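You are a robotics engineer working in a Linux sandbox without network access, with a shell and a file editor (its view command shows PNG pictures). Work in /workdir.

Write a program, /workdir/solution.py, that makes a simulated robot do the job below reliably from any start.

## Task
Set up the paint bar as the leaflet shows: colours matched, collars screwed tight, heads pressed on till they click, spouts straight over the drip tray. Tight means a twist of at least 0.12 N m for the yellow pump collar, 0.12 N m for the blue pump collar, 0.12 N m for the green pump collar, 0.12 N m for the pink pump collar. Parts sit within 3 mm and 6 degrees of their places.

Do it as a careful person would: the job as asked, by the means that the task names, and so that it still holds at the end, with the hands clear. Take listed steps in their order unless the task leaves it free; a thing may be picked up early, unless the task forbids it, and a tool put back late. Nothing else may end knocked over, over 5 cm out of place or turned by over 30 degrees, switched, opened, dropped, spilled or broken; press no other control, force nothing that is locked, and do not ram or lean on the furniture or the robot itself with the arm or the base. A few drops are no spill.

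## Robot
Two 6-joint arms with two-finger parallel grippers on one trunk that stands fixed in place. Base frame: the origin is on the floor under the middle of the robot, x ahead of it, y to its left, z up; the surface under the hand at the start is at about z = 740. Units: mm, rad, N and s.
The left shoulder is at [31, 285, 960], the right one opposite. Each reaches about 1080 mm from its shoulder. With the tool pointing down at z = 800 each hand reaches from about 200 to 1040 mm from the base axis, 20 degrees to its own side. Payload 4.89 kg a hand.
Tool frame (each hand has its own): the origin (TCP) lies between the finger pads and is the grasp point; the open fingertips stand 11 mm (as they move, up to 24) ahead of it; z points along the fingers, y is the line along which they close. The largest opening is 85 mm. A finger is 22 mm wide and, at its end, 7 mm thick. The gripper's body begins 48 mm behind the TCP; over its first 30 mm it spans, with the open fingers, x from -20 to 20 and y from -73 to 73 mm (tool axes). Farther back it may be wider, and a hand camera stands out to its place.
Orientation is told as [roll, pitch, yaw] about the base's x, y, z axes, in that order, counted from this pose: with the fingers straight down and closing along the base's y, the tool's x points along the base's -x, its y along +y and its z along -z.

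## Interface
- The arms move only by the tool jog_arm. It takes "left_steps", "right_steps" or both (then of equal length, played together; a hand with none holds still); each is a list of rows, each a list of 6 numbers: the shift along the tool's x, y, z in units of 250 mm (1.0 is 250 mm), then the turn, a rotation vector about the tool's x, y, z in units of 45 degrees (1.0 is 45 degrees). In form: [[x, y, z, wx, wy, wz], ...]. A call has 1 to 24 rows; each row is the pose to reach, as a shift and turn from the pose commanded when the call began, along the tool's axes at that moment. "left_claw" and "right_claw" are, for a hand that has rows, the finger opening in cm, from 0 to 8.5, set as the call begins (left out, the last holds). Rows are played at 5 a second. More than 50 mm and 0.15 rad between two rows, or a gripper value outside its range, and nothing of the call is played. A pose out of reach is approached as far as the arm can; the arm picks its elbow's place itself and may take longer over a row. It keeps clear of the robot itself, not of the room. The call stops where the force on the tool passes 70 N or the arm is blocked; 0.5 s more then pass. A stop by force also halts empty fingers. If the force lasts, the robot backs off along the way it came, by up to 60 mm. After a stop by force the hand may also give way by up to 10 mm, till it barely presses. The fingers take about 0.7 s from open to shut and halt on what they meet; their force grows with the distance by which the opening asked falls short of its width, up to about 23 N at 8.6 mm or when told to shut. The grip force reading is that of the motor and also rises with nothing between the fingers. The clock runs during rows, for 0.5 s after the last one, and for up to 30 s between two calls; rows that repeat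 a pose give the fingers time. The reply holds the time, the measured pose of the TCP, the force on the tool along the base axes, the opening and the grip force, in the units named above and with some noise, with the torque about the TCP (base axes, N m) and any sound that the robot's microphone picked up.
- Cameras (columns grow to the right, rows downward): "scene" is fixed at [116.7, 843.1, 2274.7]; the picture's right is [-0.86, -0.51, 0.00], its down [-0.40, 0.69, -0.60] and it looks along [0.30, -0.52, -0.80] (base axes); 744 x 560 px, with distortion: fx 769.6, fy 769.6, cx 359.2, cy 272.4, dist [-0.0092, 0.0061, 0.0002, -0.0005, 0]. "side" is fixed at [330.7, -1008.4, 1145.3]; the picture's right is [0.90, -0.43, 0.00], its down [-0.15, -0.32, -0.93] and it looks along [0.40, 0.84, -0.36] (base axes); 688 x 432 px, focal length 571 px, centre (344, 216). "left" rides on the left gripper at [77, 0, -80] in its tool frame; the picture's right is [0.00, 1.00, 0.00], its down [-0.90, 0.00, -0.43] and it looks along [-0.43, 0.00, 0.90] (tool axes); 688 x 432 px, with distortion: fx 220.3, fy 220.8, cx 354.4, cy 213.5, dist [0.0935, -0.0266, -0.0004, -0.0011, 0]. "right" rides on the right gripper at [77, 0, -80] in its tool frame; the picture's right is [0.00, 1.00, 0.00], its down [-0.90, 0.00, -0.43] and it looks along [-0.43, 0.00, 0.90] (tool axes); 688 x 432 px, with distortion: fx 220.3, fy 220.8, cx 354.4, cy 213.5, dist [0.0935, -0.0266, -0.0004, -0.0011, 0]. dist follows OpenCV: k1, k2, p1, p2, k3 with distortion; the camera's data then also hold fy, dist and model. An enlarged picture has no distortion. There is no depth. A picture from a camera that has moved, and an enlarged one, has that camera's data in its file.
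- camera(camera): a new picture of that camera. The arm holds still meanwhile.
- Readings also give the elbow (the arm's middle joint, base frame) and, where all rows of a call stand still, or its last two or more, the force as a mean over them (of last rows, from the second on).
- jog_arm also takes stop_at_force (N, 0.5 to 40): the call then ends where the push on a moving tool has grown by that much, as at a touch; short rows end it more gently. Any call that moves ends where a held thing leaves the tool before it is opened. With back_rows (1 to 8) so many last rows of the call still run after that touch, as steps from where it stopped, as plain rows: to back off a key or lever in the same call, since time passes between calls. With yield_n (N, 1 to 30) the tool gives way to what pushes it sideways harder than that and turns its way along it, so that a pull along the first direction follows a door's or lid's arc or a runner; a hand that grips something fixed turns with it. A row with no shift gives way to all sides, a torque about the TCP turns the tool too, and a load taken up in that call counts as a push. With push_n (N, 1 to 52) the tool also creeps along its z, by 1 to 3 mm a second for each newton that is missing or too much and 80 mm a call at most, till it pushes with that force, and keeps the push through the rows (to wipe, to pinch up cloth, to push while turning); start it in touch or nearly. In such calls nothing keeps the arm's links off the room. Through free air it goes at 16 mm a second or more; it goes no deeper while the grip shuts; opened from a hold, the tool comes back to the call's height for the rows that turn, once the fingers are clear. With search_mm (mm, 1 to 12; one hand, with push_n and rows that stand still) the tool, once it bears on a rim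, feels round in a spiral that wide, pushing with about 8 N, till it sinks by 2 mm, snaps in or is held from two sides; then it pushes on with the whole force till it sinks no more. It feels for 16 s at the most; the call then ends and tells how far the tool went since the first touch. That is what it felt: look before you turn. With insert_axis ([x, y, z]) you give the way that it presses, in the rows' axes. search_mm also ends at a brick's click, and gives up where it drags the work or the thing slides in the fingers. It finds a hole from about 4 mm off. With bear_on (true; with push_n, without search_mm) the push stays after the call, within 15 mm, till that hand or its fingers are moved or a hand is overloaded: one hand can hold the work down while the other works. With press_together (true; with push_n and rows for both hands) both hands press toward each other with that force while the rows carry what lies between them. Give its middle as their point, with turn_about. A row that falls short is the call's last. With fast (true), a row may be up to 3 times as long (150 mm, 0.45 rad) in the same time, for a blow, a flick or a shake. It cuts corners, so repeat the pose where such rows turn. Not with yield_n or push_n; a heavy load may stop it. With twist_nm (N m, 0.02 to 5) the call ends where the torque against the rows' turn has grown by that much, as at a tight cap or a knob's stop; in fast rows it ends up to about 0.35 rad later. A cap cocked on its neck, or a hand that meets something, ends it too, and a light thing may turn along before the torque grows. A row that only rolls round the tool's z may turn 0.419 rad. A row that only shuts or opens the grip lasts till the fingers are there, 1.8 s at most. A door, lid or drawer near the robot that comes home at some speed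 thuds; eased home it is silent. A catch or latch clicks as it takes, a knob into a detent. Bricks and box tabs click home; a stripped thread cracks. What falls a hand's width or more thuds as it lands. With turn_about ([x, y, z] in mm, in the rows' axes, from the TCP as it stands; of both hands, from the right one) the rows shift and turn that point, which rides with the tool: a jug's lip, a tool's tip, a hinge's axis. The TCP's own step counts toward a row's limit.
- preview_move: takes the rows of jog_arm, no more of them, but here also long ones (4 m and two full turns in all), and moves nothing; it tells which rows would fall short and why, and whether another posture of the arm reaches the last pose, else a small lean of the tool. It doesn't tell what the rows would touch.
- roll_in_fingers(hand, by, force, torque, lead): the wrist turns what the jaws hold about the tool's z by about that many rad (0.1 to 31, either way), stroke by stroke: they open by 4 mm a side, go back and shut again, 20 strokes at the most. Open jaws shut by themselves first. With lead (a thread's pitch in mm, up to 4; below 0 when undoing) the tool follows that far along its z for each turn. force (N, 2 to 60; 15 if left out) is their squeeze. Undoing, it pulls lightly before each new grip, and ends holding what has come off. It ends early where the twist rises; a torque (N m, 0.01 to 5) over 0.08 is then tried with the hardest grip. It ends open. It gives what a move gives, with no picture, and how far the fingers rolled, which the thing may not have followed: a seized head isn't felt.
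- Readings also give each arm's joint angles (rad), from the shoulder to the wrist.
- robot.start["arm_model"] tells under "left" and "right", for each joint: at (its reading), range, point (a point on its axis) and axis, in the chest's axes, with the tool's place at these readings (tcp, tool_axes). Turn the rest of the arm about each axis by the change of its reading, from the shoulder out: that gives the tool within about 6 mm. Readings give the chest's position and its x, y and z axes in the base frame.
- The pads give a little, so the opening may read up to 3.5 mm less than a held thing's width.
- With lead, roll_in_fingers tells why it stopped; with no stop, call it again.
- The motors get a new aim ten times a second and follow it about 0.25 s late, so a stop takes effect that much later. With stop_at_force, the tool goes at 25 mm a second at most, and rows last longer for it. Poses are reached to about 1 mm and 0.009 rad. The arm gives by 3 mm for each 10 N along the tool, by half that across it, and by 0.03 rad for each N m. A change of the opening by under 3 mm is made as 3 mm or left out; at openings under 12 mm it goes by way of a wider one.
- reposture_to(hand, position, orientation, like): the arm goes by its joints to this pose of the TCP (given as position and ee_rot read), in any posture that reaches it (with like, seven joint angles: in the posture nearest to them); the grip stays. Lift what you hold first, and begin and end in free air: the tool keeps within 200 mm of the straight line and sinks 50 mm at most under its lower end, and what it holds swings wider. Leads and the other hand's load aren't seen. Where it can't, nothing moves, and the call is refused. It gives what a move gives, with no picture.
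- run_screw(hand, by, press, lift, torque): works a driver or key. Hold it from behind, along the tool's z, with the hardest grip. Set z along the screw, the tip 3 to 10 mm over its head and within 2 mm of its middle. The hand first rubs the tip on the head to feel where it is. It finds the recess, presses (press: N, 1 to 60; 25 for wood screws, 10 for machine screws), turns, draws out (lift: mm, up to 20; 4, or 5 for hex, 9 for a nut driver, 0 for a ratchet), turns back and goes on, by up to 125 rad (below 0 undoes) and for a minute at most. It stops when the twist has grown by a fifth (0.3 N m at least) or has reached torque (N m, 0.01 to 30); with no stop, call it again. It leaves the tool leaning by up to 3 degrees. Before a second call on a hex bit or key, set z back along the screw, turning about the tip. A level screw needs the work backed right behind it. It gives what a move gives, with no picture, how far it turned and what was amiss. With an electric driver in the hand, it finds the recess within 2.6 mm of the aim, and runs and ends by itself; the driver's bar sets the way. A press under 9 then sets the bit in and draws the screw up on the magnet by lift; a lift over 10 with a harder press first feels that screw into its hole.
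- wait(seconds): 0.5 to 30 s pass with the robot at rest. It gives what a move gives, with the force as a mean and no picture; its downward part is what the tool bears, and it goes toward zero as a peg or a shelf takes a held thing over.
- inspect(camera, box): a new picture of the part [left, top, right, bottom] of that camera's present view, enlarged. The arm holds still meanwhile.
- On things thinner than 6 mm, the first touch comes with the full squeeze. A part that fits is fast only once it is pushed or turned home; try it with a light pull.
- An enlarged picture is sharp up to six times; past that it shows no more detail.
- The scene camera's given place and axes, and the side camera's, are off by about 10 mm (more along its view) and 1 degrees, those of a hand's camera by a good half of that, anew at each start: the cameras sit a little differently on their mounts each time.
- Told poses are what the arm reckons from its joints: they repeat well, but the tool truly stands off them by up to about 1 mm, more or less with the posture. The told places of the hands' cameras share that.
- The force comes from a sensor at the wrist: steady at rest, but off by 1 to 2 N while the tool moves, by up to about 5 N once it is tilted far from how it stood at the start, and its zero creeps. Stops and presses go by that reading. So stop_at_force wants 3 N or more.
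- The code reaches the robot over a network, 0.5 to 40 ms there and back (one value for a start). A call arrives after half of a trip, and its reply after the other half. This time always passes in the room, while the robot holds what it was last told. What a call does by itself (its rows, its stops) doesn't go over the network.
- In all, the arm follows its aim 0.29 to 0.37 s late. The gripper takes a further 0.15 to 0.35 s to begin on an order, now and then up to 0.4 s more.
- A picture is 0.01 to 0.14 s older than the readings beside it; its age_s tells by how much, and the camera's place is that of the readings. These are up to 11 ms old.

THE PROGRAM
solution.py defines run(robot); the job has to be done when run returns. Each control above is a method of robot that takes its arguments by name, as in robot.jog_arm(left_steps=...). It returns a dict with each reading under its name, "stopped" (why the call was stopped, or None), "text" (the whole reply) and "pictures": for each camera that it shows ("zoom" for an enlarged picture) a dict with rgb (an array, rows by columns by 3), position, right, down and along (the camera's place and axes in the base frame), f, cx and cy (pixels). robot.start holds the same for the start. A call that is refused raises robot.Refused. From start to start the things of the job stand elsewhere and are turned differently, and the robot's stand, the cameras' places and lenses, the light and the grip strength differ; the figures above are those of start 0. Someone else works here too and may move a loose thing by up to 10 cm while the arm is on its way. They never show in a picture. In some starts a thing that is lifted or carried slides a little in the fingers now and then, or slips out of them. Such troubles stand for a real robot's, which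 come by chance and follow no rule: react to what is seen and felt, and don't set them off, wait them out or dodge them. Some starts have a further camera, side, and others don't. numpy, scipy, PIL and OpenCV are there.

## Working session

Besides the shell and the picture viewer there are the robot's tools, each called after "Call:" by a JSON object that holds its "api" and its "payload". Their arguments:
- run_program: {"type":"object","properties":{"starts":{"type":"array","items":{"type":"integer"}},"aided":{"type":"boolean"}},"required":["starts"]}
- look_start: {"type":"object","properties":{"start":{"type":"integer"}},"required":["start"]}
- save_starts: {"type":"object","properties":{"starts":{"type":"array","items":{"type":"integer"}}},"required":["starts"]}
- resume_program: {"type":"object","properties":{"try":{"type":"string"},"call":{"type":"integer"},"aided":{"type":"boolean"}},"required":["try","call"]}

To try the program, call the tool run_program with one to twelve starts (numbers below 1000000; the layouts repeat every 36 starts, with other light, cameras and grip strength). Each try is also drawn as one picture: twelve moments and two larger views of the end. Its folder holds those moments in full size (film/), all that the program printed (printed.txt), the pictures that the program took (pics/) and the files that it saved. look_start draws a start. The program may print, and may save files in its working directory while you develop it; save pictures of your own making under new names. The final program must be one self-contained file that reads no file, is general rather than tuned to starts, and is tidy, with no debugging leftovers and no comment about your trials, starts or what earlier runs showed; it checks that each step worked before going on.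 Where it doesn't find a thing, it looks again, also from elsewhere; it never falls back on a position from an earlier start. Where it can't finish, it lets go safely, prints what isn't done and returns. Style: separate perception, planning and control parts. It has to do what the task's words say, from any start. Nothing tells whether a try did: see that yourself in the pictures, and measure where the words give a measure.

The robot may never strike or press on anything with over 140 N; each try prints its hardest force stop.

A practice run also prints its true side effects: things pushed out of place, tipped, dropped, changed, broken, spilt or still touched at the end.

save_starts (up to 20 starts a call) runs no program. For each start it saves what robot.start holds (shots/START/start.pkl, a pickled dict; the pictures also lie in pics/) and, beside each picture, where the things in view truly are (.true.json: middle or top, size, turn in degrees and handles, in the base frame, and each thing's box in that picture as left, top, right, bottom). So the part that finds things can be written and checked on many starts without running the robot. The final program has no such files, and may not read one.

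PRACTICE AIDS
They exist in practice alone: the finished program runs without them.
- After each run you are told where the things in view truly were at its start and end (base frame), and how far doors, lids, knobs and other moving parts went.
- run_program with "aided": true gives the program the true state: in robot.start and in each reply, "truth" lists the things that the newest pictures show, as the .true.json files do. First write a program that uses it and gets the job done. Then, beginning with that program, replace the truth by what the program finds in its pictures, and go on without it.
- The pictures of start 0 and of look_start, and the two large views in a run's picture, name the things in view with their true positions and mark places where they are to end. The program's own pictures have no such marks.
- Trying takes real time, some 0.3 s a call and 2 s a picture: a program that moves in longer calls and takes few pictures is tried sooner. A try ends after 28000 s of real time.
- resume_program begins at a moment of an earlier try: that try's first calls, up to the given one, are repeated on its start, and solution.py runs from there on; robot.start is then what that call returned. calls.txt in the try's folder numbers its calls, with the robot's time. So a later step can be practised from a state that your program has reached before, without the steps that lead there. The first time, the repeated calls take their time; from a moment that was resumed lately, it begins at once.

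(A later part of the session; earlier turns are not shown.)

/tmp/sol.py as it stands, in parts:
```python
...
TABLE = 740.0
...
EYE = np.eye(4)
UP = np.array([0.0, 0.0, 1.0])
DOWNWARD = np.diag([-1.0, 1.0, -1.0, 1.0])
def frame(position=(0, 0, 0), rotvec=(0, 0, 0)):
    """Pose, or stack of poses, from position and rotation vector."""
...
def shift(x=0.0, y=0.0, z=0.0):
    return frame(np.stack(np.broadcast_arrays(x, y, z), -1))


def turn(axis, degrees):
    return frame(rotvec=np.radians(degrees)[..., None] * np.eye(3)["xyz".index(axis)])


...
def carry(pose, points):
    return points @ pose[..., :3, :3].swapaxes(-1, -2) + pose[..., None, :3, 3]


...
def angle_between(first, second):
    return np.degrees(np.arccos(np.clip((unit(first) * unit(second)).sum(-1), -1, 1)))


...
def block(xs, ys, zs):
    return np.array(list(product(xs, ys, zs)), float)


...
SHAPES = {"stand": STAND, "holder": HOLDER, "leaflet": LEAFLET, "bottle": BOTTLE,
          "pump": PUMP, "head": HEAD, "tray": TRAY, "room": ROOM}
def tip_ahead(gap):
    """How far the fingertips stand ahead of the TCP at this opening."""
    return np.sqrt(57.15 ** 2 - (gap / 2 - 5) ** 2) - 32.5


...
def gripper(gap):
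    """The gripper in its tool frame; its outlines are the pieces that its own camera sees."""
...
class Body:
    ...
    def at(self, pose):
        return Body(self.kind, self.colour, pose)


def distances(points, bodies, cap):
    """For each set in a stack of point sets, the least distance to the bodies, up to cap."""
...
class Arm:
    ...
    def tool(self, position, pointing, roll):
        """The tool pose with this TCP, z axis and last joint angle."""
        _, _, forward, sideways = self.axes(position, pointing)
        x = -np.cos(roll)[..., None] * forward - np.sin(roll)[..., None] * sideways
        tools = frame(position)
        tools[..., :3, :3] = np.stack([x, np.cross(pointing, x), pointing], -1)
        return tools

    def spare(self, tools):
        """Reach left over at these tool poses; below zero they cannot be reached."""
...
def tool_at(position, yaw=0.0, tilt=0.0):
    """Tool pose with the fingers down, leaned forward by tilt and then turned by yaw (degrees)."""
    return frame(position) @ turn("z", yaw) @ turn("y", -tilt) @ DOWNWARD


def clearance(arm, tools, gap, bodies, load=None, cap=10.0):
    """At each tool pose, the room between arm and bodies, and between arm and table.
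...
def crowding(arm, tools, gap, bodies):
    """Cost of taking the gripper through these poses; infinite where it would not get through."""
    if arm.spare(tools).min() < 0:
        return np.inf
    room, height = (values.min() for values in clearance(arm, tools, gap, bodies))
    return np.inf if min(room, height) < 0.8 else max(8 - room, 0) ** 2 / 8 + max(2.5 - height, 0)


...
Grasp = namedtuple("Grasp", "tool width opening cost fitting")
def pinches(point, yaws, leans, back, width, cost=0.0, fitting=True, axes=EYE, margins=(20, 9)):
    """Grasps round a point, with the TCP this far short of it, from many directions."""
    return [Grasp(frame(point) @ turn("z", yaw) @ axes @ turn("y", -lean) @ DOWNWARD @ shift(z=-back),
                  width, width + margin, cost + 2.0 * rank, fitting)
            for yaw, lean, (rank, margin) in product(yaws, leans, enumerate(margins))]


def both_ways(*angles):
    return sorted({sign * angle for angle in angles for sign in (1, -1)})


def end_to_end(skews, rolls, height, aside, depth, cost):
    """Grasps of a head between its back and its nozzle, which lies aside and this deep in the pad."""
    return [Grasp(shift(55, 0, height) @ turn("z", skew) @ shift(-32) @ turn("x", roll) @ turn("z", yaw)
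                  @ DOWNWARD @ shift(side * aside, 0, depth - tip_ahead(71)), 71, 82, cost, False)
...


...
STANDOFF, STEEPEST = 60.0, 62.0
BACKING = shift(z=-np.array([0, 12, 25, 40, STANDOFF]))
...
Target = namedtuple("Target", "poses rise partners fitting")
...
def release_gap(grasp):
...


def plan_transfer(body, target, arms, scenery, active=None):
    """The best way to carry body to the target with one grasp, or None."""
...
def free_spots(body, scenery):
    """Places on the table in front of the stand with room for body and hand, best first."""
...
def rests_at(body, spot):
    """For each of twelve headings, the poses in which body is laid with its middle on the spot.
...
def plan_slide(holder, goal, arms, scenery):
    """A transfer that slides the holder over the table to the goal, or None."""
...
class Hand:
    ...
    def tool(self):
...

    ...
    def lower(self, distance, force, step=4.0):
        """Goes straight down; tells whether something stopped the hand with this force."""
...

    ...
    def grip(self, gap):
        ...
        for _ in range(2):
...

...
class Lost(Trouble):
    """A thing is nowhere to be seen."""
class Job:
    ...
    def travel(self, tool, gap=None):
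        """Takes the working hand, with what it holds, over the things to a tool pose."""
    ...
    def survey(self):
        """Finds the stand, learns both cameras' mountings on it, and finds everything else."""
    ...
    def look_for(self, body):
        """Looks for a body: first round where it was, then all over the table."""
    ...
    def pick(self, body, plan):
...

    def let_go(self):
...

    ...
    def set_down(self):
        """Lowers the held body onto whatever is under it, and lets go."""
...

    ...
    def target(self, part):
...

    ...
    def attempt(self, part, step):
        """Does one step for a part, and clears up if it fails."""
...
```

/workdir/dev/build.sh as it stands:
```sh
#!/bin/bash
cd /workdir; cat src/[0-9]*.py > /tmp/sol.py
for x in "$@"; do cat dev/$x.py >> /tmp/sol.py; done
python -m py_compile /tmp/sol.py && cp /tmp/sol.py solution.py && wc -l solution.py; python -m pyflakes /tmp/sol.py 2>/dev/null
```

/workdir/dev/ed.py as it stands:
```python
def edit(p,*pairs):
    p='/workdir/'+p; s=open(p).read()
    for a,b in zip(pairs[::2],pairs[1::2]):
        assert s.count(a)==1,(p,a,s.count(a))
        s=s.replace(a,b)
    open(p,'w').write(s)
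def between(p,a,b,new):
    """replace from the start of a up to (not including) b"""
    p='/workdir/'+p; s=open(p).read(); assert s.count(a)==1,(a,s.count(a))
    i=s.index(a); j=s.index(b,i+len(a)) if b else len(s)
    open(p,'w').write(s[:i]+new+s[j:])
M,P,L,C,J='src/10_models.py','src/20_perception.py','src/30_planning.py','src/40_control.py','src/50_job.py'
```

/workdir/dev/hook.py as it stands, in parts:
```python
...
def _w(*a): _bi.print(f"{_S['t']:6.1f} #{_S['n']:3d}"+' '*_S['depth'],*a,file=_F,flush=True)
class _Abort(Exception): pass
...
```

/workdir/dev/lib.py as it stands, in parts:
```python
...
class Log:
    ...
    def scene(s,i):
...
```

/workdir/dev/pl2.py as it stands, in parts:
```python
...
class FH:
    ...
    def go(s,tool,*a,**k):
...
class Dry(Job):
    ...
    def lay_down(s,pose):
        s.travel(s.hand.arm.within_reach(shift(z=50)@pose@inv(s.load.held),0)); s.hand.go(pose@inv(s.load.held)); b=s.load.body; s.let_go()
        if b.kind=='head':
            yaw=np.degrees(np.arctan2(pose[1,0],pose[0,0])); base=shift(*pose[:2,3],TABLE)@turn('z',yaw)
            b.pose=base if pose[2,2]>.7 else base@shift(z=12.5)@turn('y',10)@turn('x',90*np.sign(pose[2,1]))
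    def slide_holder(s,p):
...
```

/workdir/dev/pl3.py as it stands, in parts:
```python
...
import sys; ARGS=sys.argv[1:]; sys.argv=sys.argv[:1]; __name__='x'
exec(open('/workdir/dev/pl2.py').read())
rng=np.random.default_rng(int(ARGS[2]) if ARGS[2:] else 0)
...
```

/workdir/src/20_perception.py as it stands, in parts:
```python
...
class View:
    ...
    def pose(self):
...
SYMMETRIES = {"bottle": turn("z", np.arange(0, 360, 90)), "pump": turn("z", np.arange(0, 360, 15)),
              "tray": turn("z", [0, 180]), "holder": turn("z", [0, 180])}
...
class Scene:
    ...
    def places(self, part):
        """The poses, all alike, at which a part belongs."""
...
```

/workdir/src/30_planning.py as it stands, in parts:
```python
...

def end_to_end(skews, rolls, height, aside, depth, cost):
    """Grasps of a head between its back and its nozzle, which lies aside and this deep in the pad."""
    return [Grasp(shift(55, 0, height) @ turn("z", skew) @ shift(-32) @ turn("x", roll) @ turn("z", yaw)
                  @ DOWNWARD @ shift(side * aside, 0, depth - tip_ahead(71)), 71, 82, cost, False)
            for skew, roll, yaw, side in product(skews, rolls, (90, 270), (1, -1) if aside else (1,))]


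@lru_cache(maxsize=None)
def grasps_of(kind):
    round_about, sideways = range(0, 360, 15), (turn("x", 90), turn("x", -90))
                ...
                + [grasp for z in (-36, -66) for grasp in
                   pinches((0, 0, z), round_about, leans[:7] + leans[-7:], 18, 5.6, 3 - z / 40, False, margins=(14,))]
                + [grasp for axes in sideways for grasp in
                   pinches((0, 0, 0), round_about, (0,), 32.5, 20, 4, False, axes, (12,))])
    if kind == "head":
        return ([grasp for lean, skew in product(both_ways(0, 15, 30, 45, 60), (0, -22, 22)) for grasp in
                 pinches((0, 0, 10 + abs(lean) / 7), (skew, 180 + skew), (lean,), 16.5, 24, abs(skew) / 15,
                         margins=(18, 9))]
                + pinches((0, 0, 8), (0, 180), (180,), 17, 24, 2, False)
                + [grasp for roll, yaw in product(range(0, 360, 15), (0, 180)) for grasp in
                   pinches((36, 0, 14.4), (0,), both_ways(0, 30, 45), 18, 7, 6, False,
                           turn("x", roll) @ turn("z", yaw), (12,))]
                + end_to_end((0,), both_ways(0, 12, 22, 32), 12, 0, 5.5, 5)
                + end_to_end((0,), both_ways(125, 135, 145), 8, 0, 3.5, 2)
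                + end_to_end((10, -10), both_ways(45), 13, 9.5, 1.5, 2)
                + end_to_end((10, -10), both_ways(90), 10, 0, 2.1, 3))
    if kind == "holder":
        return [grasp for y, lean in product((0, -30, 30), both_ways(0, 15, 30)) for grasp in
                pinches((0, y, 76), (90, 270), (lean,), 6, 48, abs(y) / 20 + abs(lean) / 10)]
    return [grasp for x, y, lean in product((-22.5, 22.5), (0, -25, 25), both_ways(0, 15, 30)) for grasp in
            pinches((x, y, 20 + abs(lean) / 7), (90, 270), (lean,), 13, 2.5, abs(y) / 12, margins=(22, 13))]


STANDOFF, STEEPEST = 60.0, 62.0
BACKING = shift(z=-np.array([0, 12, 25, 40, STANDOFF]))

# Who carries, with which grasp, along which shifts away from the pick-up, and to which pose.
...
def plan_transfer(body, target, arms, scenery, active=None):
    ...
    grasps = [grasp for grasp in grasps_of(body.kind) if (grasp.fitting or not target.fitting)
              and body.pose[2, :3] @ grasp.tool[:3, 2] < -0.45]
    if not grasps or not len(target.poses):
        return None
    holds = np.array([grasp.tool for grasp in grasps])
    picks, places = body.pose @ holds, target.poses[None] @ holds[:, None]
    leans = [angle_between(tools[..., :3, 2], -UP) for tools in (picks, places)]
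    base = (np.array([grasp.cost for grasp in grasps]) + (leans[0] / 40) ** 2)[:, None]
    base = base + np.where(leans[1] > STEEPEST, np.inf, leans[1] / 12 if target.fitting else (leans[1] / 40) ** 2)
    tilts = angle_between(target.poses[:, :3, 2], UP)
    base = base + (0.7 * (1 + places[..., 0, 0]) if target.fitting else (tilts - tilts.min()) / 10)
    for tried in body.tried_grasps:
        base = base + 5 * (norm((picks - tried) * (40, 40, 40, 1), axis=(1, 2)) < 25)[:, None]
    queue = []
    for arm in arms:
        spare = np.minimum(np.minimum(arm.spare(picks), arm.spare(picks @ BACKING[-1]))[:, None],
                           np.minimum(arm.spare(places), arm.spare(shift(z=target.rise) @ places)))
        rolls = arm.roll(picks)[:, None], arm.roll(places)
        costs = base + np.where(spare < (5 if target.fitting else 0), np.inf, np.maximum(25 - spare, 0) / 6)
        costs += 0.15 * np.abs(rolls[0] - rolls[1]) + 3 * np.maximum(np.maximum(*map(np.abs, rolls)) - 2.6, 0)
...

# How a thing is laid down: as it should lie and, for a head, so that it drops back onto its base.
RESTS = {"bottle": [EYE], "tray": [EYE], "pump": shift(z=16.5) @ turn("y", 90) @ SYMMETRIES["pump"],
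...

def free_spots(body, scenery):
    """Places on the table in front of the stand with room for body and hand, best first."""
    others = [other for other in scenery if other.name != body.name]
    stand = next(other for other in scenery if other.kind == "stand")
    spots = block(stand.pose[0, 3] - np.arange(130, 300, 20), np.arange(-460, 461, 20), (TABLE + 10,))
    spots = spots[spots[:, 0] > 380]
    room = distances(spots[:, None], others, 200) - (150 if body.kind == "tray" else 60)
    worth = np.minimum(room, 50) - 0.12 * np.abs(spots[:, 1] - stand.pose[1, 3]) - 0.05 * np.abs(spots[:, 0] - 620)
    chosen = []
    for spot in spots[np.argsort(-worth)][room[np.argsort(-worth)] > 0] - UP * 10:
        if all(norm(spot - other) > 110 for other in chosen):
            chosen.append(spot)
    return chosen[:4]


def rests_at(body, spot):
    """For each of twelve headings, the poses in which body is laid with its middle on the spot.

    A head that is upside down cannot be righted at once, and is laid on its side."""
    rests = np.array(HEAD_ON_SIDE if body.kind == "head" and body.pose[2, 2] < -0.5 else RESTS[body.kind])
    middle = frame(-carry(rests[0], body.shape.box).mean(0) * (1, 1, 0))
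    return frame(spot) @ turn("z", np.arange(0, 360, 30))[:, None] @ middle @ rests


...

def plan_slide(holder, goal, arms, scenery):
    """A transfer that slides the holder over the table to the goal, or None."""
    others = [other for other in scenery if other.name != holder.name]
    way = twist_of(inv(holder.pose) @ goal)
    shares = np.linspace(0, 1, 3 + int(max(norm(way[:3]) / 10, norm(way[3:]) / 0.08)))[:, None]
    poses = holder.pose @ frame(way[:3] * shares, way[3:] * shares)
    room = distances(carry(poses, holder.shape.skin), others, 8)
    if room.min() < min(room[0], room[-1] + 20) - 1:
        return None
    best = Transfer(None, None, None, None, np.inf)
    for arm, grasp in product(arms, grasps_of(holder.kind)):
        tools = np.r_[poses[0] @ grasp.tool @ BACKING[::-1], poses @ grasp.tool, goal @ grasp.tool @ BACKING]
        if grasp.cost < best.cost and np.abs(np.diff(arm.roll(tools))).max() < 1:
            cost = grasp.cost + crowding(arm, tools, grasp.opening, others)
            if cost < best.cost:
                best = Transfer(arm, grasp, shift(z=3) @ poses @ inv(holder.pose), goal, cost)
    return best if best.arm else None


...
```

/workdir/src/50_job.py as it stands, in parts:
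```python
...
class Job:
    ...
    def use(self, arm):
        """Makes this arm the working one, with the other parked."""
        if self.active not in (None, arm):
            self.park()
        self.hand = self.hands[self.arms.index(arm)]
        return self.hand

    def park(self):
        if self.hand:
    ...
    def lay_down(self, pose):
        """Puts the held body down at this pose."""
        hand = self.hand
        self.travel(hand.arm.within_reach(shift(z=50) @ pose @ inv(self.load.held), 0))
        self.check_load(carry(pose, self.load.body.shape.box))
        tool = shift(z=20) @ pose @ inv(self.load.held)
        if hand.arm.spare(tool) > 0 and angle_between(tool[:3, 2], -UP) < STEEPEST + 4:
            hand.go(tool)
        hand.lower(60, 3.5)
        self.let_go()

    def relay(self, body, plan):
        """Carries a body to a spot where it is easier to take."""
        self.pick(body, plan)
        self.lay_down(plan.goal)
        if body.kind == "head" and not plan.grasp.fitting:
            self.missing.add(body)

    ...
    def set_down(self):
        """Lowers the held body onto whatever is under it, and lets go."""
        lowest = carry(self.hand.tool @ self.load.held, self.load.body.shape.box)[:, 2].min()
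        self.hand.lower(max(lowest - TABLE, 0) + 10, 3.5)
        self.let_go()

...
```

```bash
cd /workdir && python - <<'E'
exec(open('dev/ed.py').read())
between(L,"def end_to_end(","@lru_cache(maxsize=None)\ndef grasps_of",'''def end_to_end(skews, rolls, height, depths, cost):
    """Grasps of a head between its back and its nozzle, which lies this deep between the pads."""
    return [Grasp(shift(55, 0, height) @ turn("z", skew) @ shift(-32) @ turn("x", roll) @ turn("z", yaw)
                  @ DOWNWARD @ shift(z=depth - tip_ahead(71)), 71, 82, cost + 2.0 * rank, False)
            for skew, roll, yaw, (rank, depth) in product(skews, rolls, (90, 270), enumerate(depths))]


''')
between(L,"""                + pinches((0, 0, 8), (0, 180), (180,), 17, 24, 2, False)""","""    if kind == "holder":""",
'''                + [grasp for lean in both_ways(120, 135, 155, 180) for grasp in
                   pinches((0, 0, abs(lean) / 7 - 15), (0, 180), (lean,), 16.5, 24, 1, False, margins=(18, 9))]
                + [grasp for roll, yaw in product(range(0, 360, 15), (0, 180)) for grasp in
                   pinches((36, 0, 14.4), (0,), both_ways(0, 30, 45), 18, 7, 6, False,
                           turn("x", roll) @ turn("z", yaw), (12,))]
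                + [grasp for axes in sideways for grasp in
                   pinches((0, 0, 10.25), range(0, 360, 10), (0,), 17, 20.5, 3, False, axes, (14,))]
                + end_to_end((0,), both_ways(0, 12, 22, 32), 12, (5.5,), 5)
                + end_to_end((10, -10), both_ways(90), 10, (2.6, 2.0, 1.4, 0.8), 1))
''')
edit(L,"""    base = base + np.where(leans[1] > STEEPEST, np.inf, leans[1] / 12 if target.fitting else (leans[1] / 40) ** 2)
    tilts = angle_between(target.poses[:, :3, 2], UP)
    base = base + (0.7 * (1 + places[..., 0, 0]) if target.fitting else (tilts - tilts.min()) / 10)
""","""    if target.fitting:
        base = base + np.where(leans[1] > STEEPEST, np.inf, leans[1] / 12) + 0.7 * (1 + places[..., 0, 0])
    else:
        tilts = angle_between(target.poses[:, :3, 2], UP)
        lowest = places[..., 2, :] @ np.c_[gripper(40).extremes, np.ones(len(gripper(40).extremes))].T
        base = base + (leans[1] / 40) ** 2 + (tilts - tilts.min()) / 10
        base[(leans[1] > 80) | (lowest.min(-1) < TABLE + 1)] = np.inf
""")
between(L,"# How a thing is laid down:","def free_spots",'''def grounded(kind, poses, hover=0.0):
    """These poses, raised or lowered till the thing's lowest point is this high."""
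    return shift(z=hover - carry(poses, SHAPES[kind].skin)[..., 2].min(-1)) @ poses


# How a thing is laid down: first as it should lie; a head also so that it drops back onto its base.
RESTS = {"bottle": EYE[None], "tray": EYE[None], "pump": grounded("pump", turn("y", 90) @ SYMMETRIES["pump"]),
         "head": np.concatenate([grounded("head", np.r_[turn("x", [0, 30, -30]), turn("y", [45, 55, 62])], hover)
                                 for hover in (0, 4)])}


''')
between(L,"def rests_at(","def plan_slide(",'''def rests_at(body, spot, rests):
    """For each of twelve headings, the poses in which body is laid with its middle on the spot."""
    middle = frame(-carry(rests[0], body.shape.box).mean(0) * (1, 1, 0))
    return frame(spot) @ turn("z", np.arange(0, 360, 30))[:, None] @ middle @ rests


def plan_laying(arm, body, grasp, held, scenery):
    """A pose on the table at which the hand can put down what it holds, or None."""
    others = [other for other in scenery if other.name != body.name]
    for spot in free_spots(body, scenery):
        poses = rests_at(body, spot, RESTS[body.kind]).reshape(-1, 4, 4)
        tools = poses @ inv(held)
        leans = angle_between(tools[:, :3, 2], -UP)
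        for k in np.argsort(leans + 2 * angle_between(poses[:, :3, 2], UP) + 3 * np.abs(arm.roll(tools)))[:60]:
            way = np.r_[shift(z=[3, 40]) @ tools[k], shift(z=3) @ tools[k] @ BACKING]
            if crowding(arm, way, release_gap(grasp), others) < 3:
                return poses[k]
    return None


def plan_via(body, stops, target, arms, scenery, active):
    """A transfer to one of these rests, from which body can go on to the target if one is given."""
    others = [other for other in scenery if other.name != body.name]
    rated = []
    for rests in stops:
        if distances(carry(rests[:1], body.shape.skin), others, 30)[0] > 20:
            onward = target and plan_transfer(body.at(rests[0]), target, arms, scenery)
            rated += [(onward.cost if onward else 0.0, rests)] * bool(onward or not target)
    for margin in (4, np.inf) if rated else ():
        poses = np.concatenate([rests for cost, rests in rated if cost < min(entry[0] for entry in rated) + margin])
        if plan := plan_transfer(body, Target(poses, 40, (), False), arms, scenery, active):
            return plan
    return None


def plan_relay(body, target, arms, scenery, active=None):
    """A transfer to a free spot from which body can go on to the target, if one is given.

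    A fallen body that cannot be righted where it lies is brought to where it can be."""
    spots = free_spots(body, scenery)
    for spot in spots:
        if plan := plan_via(body, rests_at(body, spot, RESTS[body.kind]), target, arms, scenery, active):
            return plan
    fallen = grounded(body.kind, (frame(-body.pose[:3, 3]) @ body.pose)[None], 1)
    for spot in spots[:2] if body.kind != "pump" and body.pose[2, 2] < 0.9 else ():
        righted = Target(rests_at(body, spot, RESTS[body.kind]).reshape(-1, 4, 4), 40, (), False)
        if plan := plan_via(body, rests_at(body, spot, fallen), righted, arms, scenery, active):
            return plan
    return None


''')
edit(L,"np.c_[gripper(40).extremes, np.ones(len(gripper(40).extremes))].T","CAMERA_CORNERS.T",
"STANDOFF, STEEPEST = 60.0, 62.0\n","STANDOFF, STEEPEST = 60.0, 62.0\nCAMERA_CORNERS = np.c_[block((100,), (-16, 16), (-72,)), np.ones(2)]\n")
edit(J,"""        if hand.arm.spare(tool) > 0 and angle_between(tool[:3, 2], -UP) < STEEPEST + 4:
            hand.go(tool)
        hand.lower(60, 3.5)
        self.let_go()
""","""        if crowding(hand.arm, tool[None], hand.gap, self.scene.others(self.load.body)) < np.inf:
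            hand.go(tool)
        self.set_down()
""","""        if body.kind == "head" and not plan.grasp.fitting:""","""        if body.kind == "head":""",
"""        lowest = carry(self.hand.tool @ self.load.held, self.load.body.shape.box)[:, 2].min()
        self.hand.lower(max(lowest - TABLE, 0) + 10, 3.5)
""","""        hand = self.hand
        drop = carry(hand.aim @ self.load.held, self.load.body.shape.skin)[:, 2].min() - TABLE
        hand.lower(max(min(drop + 12, clearance(hand.arm, hand.aim[None], hand.gap, [])[1][0]), 1), 3.5)
""")
edit('dev/pl2.py',"""b.pose=base if pose[2,2]>.7 else base@shift(z=12.5)@turn('y',10)@turn('x',90*np.sign(pose[2,1]))""","""b.pose=base if pose[2,2]>.4 else b.pose; OUT[-1]+=' t%.0f'%angle_between(pose[:3,2],UP)""")
E
(python dev/pl3.py flip 16 > /tmp/a.txt 2>&1; python dev/pl3.py bottle 16 >> /tmp/a.txt 2>&1) & (python dev/pl3.py side 10 1 >/tmp/b.txt 2>&1; python dev/pl3.py side2 10 2 >>/tmp/b.txt 2>&1); wait; cat /tmp/a.txt /tmp/b.txt
```

```text
30 [ 596. -505.] rel [-113. -515.] 1s r w24/42 45>80 c15 t55 
6 [917. 117.] rel [158. 207.] 0s l w24/42 60>58 c14 t62 
22 [881. 347.] rel [172. 287.] 0s l w24/42 45>73 c13 t62 
14 [496. 253.] rel [-263.  243.] 0s l w24/42 60>58 c13 t62 
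3 [ 492. -413.] rel [-217. -373.] 0s r w24/42 60>58 c13 t62 
18 [ 744. -128.] rel [  35. -188.] 54s  UNDONE
28 [ 627. -401.] rel [ -32. -461.] 0s r w24/42 60>58 c13 t62 
30 [ 881. -156.] rel [ 172. -166.] 1s r w24/42 0>0 c3 t180; l w24/42 45>73 c17 t62 
9 [512. 366.] rel [-147.  256.] 0s l w24/42 60>58 c13 t62 
11 [ 812. -486.] rel [ 153. -546.] 1s r w24/42 0>0 c3 t180; l w24/42 45>73 c14 t62 
20 [696. 326.] rel [-63. 216.] 1s l w24/42 0>0 c3 t180; l w24/42 60>58 c12 t62 
27 [ 654. -332.] rel [ -55. -242.] 0s r w24/42 60>58 c13 t62 
22 [608. 189.] rel [-101.  129.] 0s l w24/33 60>58 c19 t62 
27 [ 637. -434.] rel [ -72. -344.] 1s r w24/42 0>0 c3 t180; r w24/42 60>58 c12 t62 
27 [669. 500.] rel [-40. 590.] 1s l w24/42 25>25 c4 t180; r w24/42 60>58 c13 t62 
1 [777. 545.] rel [ 18. 535.] 0s l w24/42 60>58 c13 t62 
30 [ 596. -505.] rel [-113. -515.] 1s r w46/66 42>48 c8 
6 [917. 117.] rel [158. 207.] 0s  
22 [881. 347.] rel [172. 287.] 1s l w46/66 0>0 c4 
14 [496. 253.] rel [-263.  243.] 0s  
3 [ 492. -413.] rel [-217. -373.] 0s  
18 [901. 204.] rel [192. 144.] 0s  
30 [862. 477.] rel [153. 467.] 2s l w46/66 0>0 c4 
24 [668. 429.] rel [-91. 369.] 0s  
25 [524. 366.] rel [-285.  256.] 0s  
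11 [537. -55.] rel [-122. -115.] 0s r w46/66 42>48 c8 
25 [528.  88.] rel [-281.  -22.] 0s  
32 [566. 486.] rel [-143.  426.] 0s  
22 [750. 470.] rel [ 41. 410.] 0s  
17 [857. 494.] rel [198. 484.] 0s  
30 [878. 515.] rel [169. 505.] 1s l w46/66 0>0 c4 
4 [999. 503.] rel [190. 443.] 1s l w46/66 30>30 c6 
17 [ 840. -391.] rel [ 181. -401.] 0s r w71/82 0>61 c11 t30 
8 [704. 360.] rel [-105.  350.] 0s l w71/82 0>61 c11 t30 
23 [492. 279.] rel [-217.  169.] 0s l w71/82 0>61 c11 t30 
29 [ 897. -216.] rel [  88. -226.] 3s slide holder r w48/68 0>0 c0[ 0.    0.   -0.79]; r w71/82 0>61 c10 t30 
35 [ 673. -326.] rel [ -86. -336.] 3s r w20/34 0>0 c5 t90; l w71/82 0>61 c8 t30 
0 [893. 247.] rel [184. 287.] 0s l w71/82 0>61 c11 t30 
33 [573. 517.] rel [-286.  557.] 0s l w71/82 0>61 c11 t30 
10 [779. 304.] rel [ 20. 344.] 0s l w71/82 0>61 c11 t30 
27 [497.  31.] rel [-212.  121.] 0s r w71/82 0>61 c11 t30 
13 [755. 388.] rel [ 46. 428.] 0s l w71/82 0>61 c11 t30 
30 [608. 346.] rel [-101.  336.] 1s l w71/82 0>61 c11 t30 
12 [537. -74.] rel [-122. -184.] 1s r w71/82 0>61 c11 t30 
34 [720. 514.] rel [ 61. 554.] 0s l w71/82 0>61 c11 t30 
13 [ 560. -169.] rel [-149. -129.] 0s r w71/82 0>61 c11 t30 
24 [ 530. -328.] rel [-229. -388.] 0s r w71/82 0>61 c11 t30 
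18 [844. 159.] rel [135.  99.] 3s l w20/34 0>0 c5 t90; l w71/82 0>61 c7 t30 
21 [764. 398.] rel [  5. 438.] 0s l w71/82 0>61 c11 t30 
17 [713. 362.] rel [ 54. 352.] 0s l w71/82 0>61 c11 t30 
3 [625.  25.] rel [-84.  65.] 4s  UNDONE
9 [495. 222.] rel [-164.  112.] 0s l w71/82 0>61 c11 t30 
```

```bash
cd /workdir && cat > dev/drop.py <<'E'

# ---- dev experiment: drop parts, then right them
def print(*a):
    _bi.print(f"[{_S['t']:.0f}s #{_S['n']}]",*a); _w('PRINT',*a)
    if _S['t']>1000: raise _Abort()
def _tr(b):
    for n,t in _S['truth'].items():
        if (b.colour or '') in n and {'pump':'collar'}.get(b.kind,b.kind) in n: return f"{t['centre']} tilt {t['tilt']}"
def _exp(self):
    self.survey(); sc=self.scene; rng=np.random.default_rng(int(abs(sc.stand.pose[0,3]+sc.stand.pose[1,3])))
    heads=sorted(sc.heads.values(),key=lambda b:b.pose[0,3])[:3]; bottles=sorted(sc.bottles.values(),key=lambda b:b.pose[0,3])[:2]
    for n in range(40):
        b=(heads+bottles[:1])[n%4]
        def drop():
            if b in self.missing: self.look_for(b)
            plan=plan_relay(b,None,self.arms,sc.known,self.active)
            if not plan: raise Lost('no plan to drop '+b.name)
            self.pick(b,plan); arm=self.hand.arm
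            for _ in range(200):
                t=tool_at(plan.goal[:3,3]+(0,0,rng.uniform(110,150)),rng.uniform(0,360),rng.uniform(-80,80))@turn('x',rng.uniform(-50,50))
                if angle_between((t@self.load.held)[:3,2],UP)>(55 if b.kind=='head' else 35) and arm.spare(t)>10 and min(clearance(arm,t[None],60,sc.others(b),cap=40))[0]>30 and angle_between(t[:3,2],-UP)<75: break
            self.travel(t); self.hand.grip(70); self.load=None; b.pose=plan.goal; self.missing.add(b)
        self.attempt(b,drop); msg=[]
        for k in range(5):
            if b in self.missing: self.attempt(b,partial(self.look_for,b))
            msg.append(f"est {angle_between(b.pose[:3,2],UP):.0f} true {_tr(b)}")
            if b in self.missing or b.pose[2,2]>.98 and b.pose[2,3]<TABLE+4: break
            plan=plan_relay(b,None,self.arms,sc.known,self.active)
            if not plan: msg.append('NOPLAN'); break
            msg.append(f"w{plan.grasp.width:.0f} t{angle_between(plan.goal[:3,2],UP):.0f} l{angle_between((plan.goal@plan.grasp.tool)[:3,2],-UP):.0f}")
            self.attempt(b,partial(self.relay,b,plan))
        print(b.name,' > '.join(msg))
Job.run=_exp
E
dev/build.sh hook drop
```

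```text
2128 solution.py
```

Call:
{"api": "run_program", "payload": {"starts": [3,16,30], "aided": true}}

```text
start 3: the program ran to its end; ended at 1042 s after 547 calls; force stops 0; side effects: bar head green is still touched; bar head yellow is still touched; picture: runs/015_start3/film.png
truly, at the start (base frame, mm): drip tray middle [814.0, 176.0, 750.0], turned 4.0 degrees; square yellow bottle middle [849.0, 410.0, 789.0], turned 154.0 degrees; square blue bottle middle [653.0, 353.0, 789.0], turned -71.0 degrees; square green bottle middle [773.0, 290.0, 789.0], turned -94.0 degrees; square pink bottle middle [904.0, 275.0, 789.0], turned -149.0 degrees; yellow pump collar middle [770.0, -240.0, 756.0], turned -64.0 degrees; yellow pump head middle [660.0, -556.0, 750.0], turned 49.0 degrees; blue pump collar middle [609.0, -508.0, 756.0], turned -179.0 degrees; blue pump head middle [705.0, -319.0, 750.0], turned -94.0 degrees; green pump collar middle [602.0, -316.0, 756.0], turned 113.0 degrees; green pump head middle [611.0, -407.0, 750.0], turned -119.0 degrees; pink pump collar middle [845.0, -58.0, 756.0], turned -26.0 degrees; pink pump head middle [529.0, -118.0, 750.0], turned 64.0 degrees; paint bar stand middle [709.0, -40.0, 758.0], turned -90.0 degrees; pump holder middle [799.0, -375.0, 780.0], turned -90.0 degrees
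truly, at the end (base frame, mm): drip tray middle [814.0, 176.0, 750.0], turned 4.0 degrees; square yellow bottle middle [849.0, 410.0, 789.0], turned 154.0 degrees; square blue bottle middle [459.0, 40.0, 789.0], turned 0.0 degrees; square green bottle middle [773.0, 290.0, 789.0], turned -94.0 degrees; square pink bottle middle [904.0, 275.0, 789.0], turned -149.0 degrees; yellow pump collar middle [770.0, -240.0, 756.0], turned -64.0 degrees; yellow pump head middle [47.0, -165.0, 73.0], turned -35.0 degrees; blue pump collar middle [609.0, -508.0, 756.0], turned -179.0 degrees; blue pump head middle [705.0, -319.0, 750.0], turned -94.0 degrees; green pump collar middle [602.0, -316.0, 756.0], turned 113.0 degrees; green pump head middle [601.0, 189.0, 750.0], turned 54.0 degrees; pink pump collar middle [845.0, -58.0, 756.0], turned -26.0 degrees; pink pump head middle [532.0, -163.0, 750.0], turned -15.0 degrees; paint bar stand middle [709.0, -40.0, 758.0], turned -90.0 degrees
[88s #44] the fingers missed the pink head
[92s #46] the right hand fell short
[108s #55] the fingers missed the pink head
[112s #57] the right hand fell short
[198s #107] pink head est 92 true [495.0, -123.0, 748.0] tilt 93 > w71 t30 l61 > est 95 true [481.0, -126.0, 748.0] tilt 93 > w71 t30 l61 > est 93 true [471.0, -128.0, 748.0] tilt 93 > w20 t93 l4 > est 93 true [519.0, -41.0, 748.0] tilt 93 > w20 t93 l3 > est 94 true [519.0, -40.0, 748.0] tilt 93 > w20 t94 l4
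[370s #201] green head est 163 true [497.0, -68.0, 755.0] tilt 160 > w24 t62 l58 > est 93 true [419.0, -4.0, 748.0] tilt 93 > w20 t93 l3 > est 92 true [418.0, 20.0, 748.0] tilt 93 > w20 t92 l3 > est 92 true [420.0, 21.0, 748.0] tilt 93 > w20 t92 l8 > est 92 true [418.0, 19.0, 748.0] tilt 93 > w20 t92 l3
[465s #248] the yellow head is not to be seen
[465s #248] yellow head est 0 true [47.0, -165.0, 73.0] tilt 90
[486s #260] blue bottle est 0 true [589.0, 171.0, 789.0] tilt 0
[660s #358] pink head est 178 true [507.0, -51.0, 750.0] tilt 180 > w24 t62 l58 > est 180 true [438.0, -60.0, 750.0] tilt 180 > w24 t62 l58 > est 94 true [439.0, -93.0, 748.0] tilt 93 > w20 t94 l4 > est 94 true [539.0, -61.0, 748.0] tilt 93 > w20 t94 l4 > est 94 true [539.0, -62.0, 748.0] tilt 93 > w20 t94 l4
[708s #380] something has moved at the green head
[715s #383] something has moved at the green head
[722s #386] something has moved at the green head
[729s #389] something has moved at the green head
[736s #392] something has moved at the green head
[736s #392] green head est 179 true [391.0, -83.0, 750.0] tilt 180 > w24 t62 l73 > est 174 true [391.0, -83.0, 750.0] tilt 180 > w24 t62 l58 > est 179 true [391.0, -83.0, 750.0] tilt 180 > w24 t62 l73 > est 174 true [391.0, -83.0, 750.0] tilt 180 > w24 t62 l58 > est 179 true [391.0, -83.0, 750.0] tilt 180 > w24 t62 l73
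[807s #429] the yellow head is not to be seen
[876s #466] the yellow head is not to be seen
[876s #466] yellow head est 0 true [47.0, -165.0, 73.0] tilt 90
[954s #508] blue bottle est 90 true [346.0, 132.0, 763.0] tilt 90 > w46 t90 l1 > est 90 true [459.0, 42.0, 763.0] tilt 90 > w46 t0 l48 > est 0 true [459.0, 40.0, 789.0] tilt 0
[995s #526] pink head est 0 true [532.0, -163.0, 750.0] tilt 0
[1042s #547] the fingers missed the green head
ABORT
wall 799 cpu 91 views 155

start 16: the program ran to its end; ended at 1018 s after 523 calls; force stops 0; side effects: none; picture: runs/015_start16/film.png
truly, at the start (base frame, mm): drip tray middle [931.0, 275.0, 750.0], turned 3.0 degrees; square yellow bottle middle [870.0, 190.0, 789.0], turned -29.0 degrees; square blue bottle middle [800.0, 370.0, 789.0], turned -179.0 degrees; square green bottle middle [661.0, 269.0, 789.0], turned -117.0 degrees; square pink bottle middle [535.0, 309.0, 789.0], turned 171.0 degrees; yellow pump collar middle [891.0, -123.0, 755.0], turned 99.0 degrees; yellow pump head middle [538.0, -484.0, 750.0], turned 5.0 degrees; blue pump collar middle [665.0, -272.0, 756.0], turned -167.0 degrees; blue pump head middle [640.0, -397.0, 750.0], turned -54.0 degrees; green pump collar middle [897.0, -201.0, 756.0], turned 132.0 degrees; green pump head middle [851.0, 7.0, 750.0], turned 126.0 degrees; pink pump collar middle [596.0, -165.0, 756.0], turned 81.0 degrees; pink pump head middle [947.0, -324.0, 750.0], turned 28.0 degrees; pump holder middle [819.0, -297.0, 780.0], turned -88.0 degrees; paint bar stand middle [709.0, 10.0, 758.0], turned -90.0 degrees
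truly, at the end (base frame, mm): drip tray middle [931.0, 275.0, 750.0], turned 3.0 degrees; square yellow bottle middle [870.0, 190.0, 789.0], turned -29.0 degrees; square blue bottle middle [800.0, 370.0, 789.0], turned -179.0 degrees; square green bottle middle [661.0, 269.0, 789.0], turned -117.0 degrees; square pink bottle middle [518.0, 60.0, 789.0], turned 0.0 degrees; yellow pump collar middle [891.0, -123.0, 755.0], turned 99.0 degrees; yellow pump head middle [683.0, -175.0, 748.0], turned -3.0 degrees; blue pump collar middle [719.0, -266.0, 757.0], turned 8.0 degrees; blue pump head middle [718.0, -319.0, 748.0], turned 164.0 degrees; green pump collar middle [897.0, -201.0, 756.0], turned 132.0 degrees; green pump head middle [145.0, -174.0, 53.0], turned -14.0 degrees; pink pump collar middle [596.0, -157.0, 757.0], turned 86.0 degrees; pink pump head middle [947.0, -324.0, 750.0], turned 28.0 degrees
[69s #33] the right hand was stopped on its way: stopped in row 20 (right hand): the held thing left the tool; the commanded pose is now the measured one
[115s #60] the fingers missed the yellow head
[119s #62] the right hand fell short
[198s #110] yellow head est 93 true [469.0, -367.0, 748.0] tilt 93 > w20 t93 l3 > est 94 true [518.0, 1.0, 748.0] tilt 93 > w71 t30 l61 > est 94 true [529.0, -9.0, 748.0] tilt 93 > w20 t94 l4 > est 96 true [519.0, 1.0, 748.0] tilt 93 > w20 t96 l6 > est 95 true [519.0, 0.0, 748.0] tilt 93 > w20 t95 l5
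[231s #125] blue head est 0 true [413.0, 35.0, 750.0] tilt 0
[261s #139] green head est 0 true [484.0, -149.0, 750.0] tilt 0
[317s #167] pink bottle est 89 true [570.0, 126.0, 763.0] tilt 90 > w46 t0 l48 > est 0 true [517.0, 179.0, 789.0] tilt 0
[354s #186] yellow head est 97 true [683.0, -175.0, 748.0] tilt 93 > NOPLAN
[422s #219] something has moved at the blue head
[482s #254] something has moved at the blue head
[482s #254] blue head est 179 true [571.0, -63.0, 750.0] tilt 180 > w24 t62 l58 > est 94 true [603.0, -84.0, 748.0] tilt 93 > w20 t94 l4 > est 93 true [603.0, -84.0, 748.0] tilt 93 > w20 t93 l4 > est 94 true [519.0, 19.0, 748.0] tilt 93 > w20 t94 l4 > est 94 true [520.0, 20.0, 748.0] tilt 93 > w20 t94 l4
[576s #301] the green head is not to be seen
[576s #301] green head est 0 true [145.0, -174.0, 53.0] tilt 93
[632s #329] pink bottle est 90 true [510.0, 318.0, 763.0] tilt 90 > w46 t0 l48 > est 0 true [519.0, 181.0, 789.0] tilt 0
[632s #329] no plan to drop yellow head
[632s #329] yellow head est 97 true [683.0, -175.0, 748.0] tilt 93 > NOPLAN
[668s #343] blue head est 91 true [718.0, -319.0, 748.0] tilt 93 > NOPLAN
[744s #381] the green head is not to be seen
[816s #419] the green head is not to be seen
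[816s #419] green head est 0 true [145.0, -174.0, 53.0] tilt 93
[845s #434] something has moved at the pink bottle
[866s #447] pink bottle est 90 true [446.0, 88.0, 763.0] tilt 90 > w46 t0 l48 > est 90 true [446.0, 88.0, 763.0] tilt 90 > w46 t0 l48 > est 0 true [518.0, 60.0, 789.0] tilt 0
[866s #447] no plan to drop yellow head
[866s #447] yellow head est 97 true [683.0, -175.0, 748.0] tilt 93 > NOPLAN
[866s #447] no plan to drop blue head
[866s #447] blue head est 91 true [718.0, -319.0, 748.0] tilt 93 > NOPLAN
[945s #485] the green head is not to be seen
[1018s #523] the green head is not to be seen
ABORT
wall 780 cpu 92 views 167

start 30: the program ran to its end; ended at 1051 s after 556 calls; force stops 0; side effects: bar head blue on the floor; picture: runs/015_start30/film.png
truly, at the start (base frame, mm): drip tray middle [742.0, 259.0, 750.0], turned -3.0 degrees; square yellow bottle middle [750.0, 367.0, 789.0], turned -129.0 degrees; square blue bottle middle [664.0, 373.0, 789.0], turned -88.0 degrees; square green bottle middle [863.0, 66.0, 789.0], turned 5.0 degrees; square pink bottle middle [570.0, 119.0, 789.0], turned 39.0 degrees; yellow pump collar middle [588.0, -252.0, 756.0], turned 129.0 degrees; yellow pump head middle [919.0, -276.0, 750.0], turned -138.0 degrees; blue pump collar middle [878.0, -433.0, 756.0], turned -55.0 degrees; blue pump head middle [472.0, -445.0, 750.0], turned -40.0 degrees; green pump collar middle [683.0, -389.0, 756.0], turned -124.0 degrees; green pump head middle [607.0, -467.0, 750.0], turned -80.0 degrees; pink pump collar middle [872.0, -146.0, 756.0], turned -7.0 degrees; pink pump head middle [677.0, -212.0, 750.0], turned -7.0 degrees; pump holder middle [799.0, -325.0, 780.0], turned -90.0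 degrees; paint bar stand middle [709.0, 10.0, 758.0], turned -90.0 degrees
truly, at the end (base frame, mm): drip tray middle [742.0, 259.0, 750.0], turned -3.0 degrees; square yellow bottle middle [750.0, 367.0, 789.0], turned -129.0 degrees; square blue bottle middle [664.0, 373.0, 789.0], turned -88.0 degrees; square green bottle middle [863.0, 66.0, 789.0], turned 5.0 degrees; square pink bottle middle [418.0, -21.0, 789.0], turned -30.0 degrees; yellow pump collar middle [588.0, -252.0, 756.0], turned 129.0 degrees; yellow pump head middle [919.0, -276.0, 750.0], turned -138.0 degrees; blue pump collar middle [878.0, -433.0, 756.0], turned -55.0 degrees; blue pump head middle [-88.0, 481.0, 8.0], turned 144.0 degrees; green pump collar middle [683.0, -389.0, 756.0], turned -124.0 degrees; green pump head middle [547.0, -64.0, 750.0], turned 166.0 degrees; pink pump collar middle [872.0, -146.0, 756.0], turned -7.0 degrees; pink pump head middle [520.0, 80.0, 748.0], turned -159.0 degrees
748.0] tilt 93 > NOPLAN
[213s #103] pink head est 0 true [498.0, 78.0, 750.0] tilt 0
[283s #142] pink bottle est 90 true [355.0, 253.0, 763.0] tilt 90 > w46 t90 l30 > est 90 true [498.0, 200.0, 763.0] tilt 90 > w46 t0 l60 > est 0 true [499.0, 199.0, 789.0] tilt 0
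[297s #149] something has moved at the blue head
[304s #154] the fingers missed the blue head
[326s #166] the fingers missed the blue head
[342s #175] the blue head is gone
[361s #185] the fingers missed the blue head
[383s #197] the fingers missed the blue head
[387s #199] blue head est 92 true [628.0, 33.0, 757.0] tilt 92 > w71 t30 l61 > est 90 true [626.0, 32.0, 757.0] tilt 93 > w71 t30 l61 > est 88 true [624.0, 32.0, 756.0] tilt 90 > w71 t30 l61 > est 92 true [560.0, 104.0, 748.0] tilt 93 > w71 t30 l61 > est 92 true [563.0, 103.0, 748.0] tilt 93 > w71 t30 l61
[387s #199] no plan to drop green head
[387s #199] green head est 96 true [511.0, -85.0, 748.0] tilt 93 > NOPLAN
[404s #201] something has moved at the pink head
[404s #201] pink head est 0 true [498.0, 78.0, 750.0] tilt 0
[450s #227] pink bottle est 91 true [467.0, -110.0, 763.0] tilt 90 > w46 t0 l60 > est 0 true [417.0, -20.0, 789.0] tilt 0
[471s #238] the blue head did not come along
[491s #250] the fingers missed the blue head
[567s #292] something has moved at the blue head
[585s #304] blue head est 92 true [578.0, 100.0, 748.0] tilt 93 > w71 t30 l61 > est 91 true [585.0, 100.0, 748.0] tilt 93 > w20 t91 l1 > est 96 true [438.0, -160.0, 748.0] tilt 93 > w20 t96 l6 > est 95 true [440.0, -160.0, 748.0] tilt 93 > w20 t95 l5 > est 93 true [440.0, -160.0, 748.0] tilt 93 > w20 t93 l3
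[727s #386] something has moved at the green head
[727s #386] green head est 22 true [642.0, -83.0, 767.0] tilt 149 > w24 t0 l30 > est 179 true [542.0, -80.0, 750.0] tilt 180 > w24 t179 l1 > est 177 true [540.0, -60.0, 750.0] tilt 180 > w24 t62 l58 > est 178 true [464.0, -149.0, 750.0] tilt 180 > w24 t178 l23 > est 178 true [539.0, -62.0, 750.0] tilt 180 > w24 t62 l73
[898s #479] pink head est 180 true [401.0, 37.0, 750.0] tilt 180 > w24 t62 l58 > est 97 true [430.0, 35.0, 748.0] tilt 93 > w20 t97 l7 > est 94 true [520.0, 79.0, 748.0] tilt 93 > w20 t94 l4 > est 94 true [520.0, 79.0, 748.0] tilt 93 > w20 t94 l4 > est 94 true [519.0, 80.0, 748.0] tilt 93 > w20 t94 l5
[945s #504] pink bottle est 75 true [509.0, -22.0, 775.0] tilt 75 > w46 t0 l36 > est 0 true [418.0, -21.0, 789.0] tilt 0
[1051s #556] the blue head is not to be seen
ABORT
wall 720 cpu 103 views 146
```

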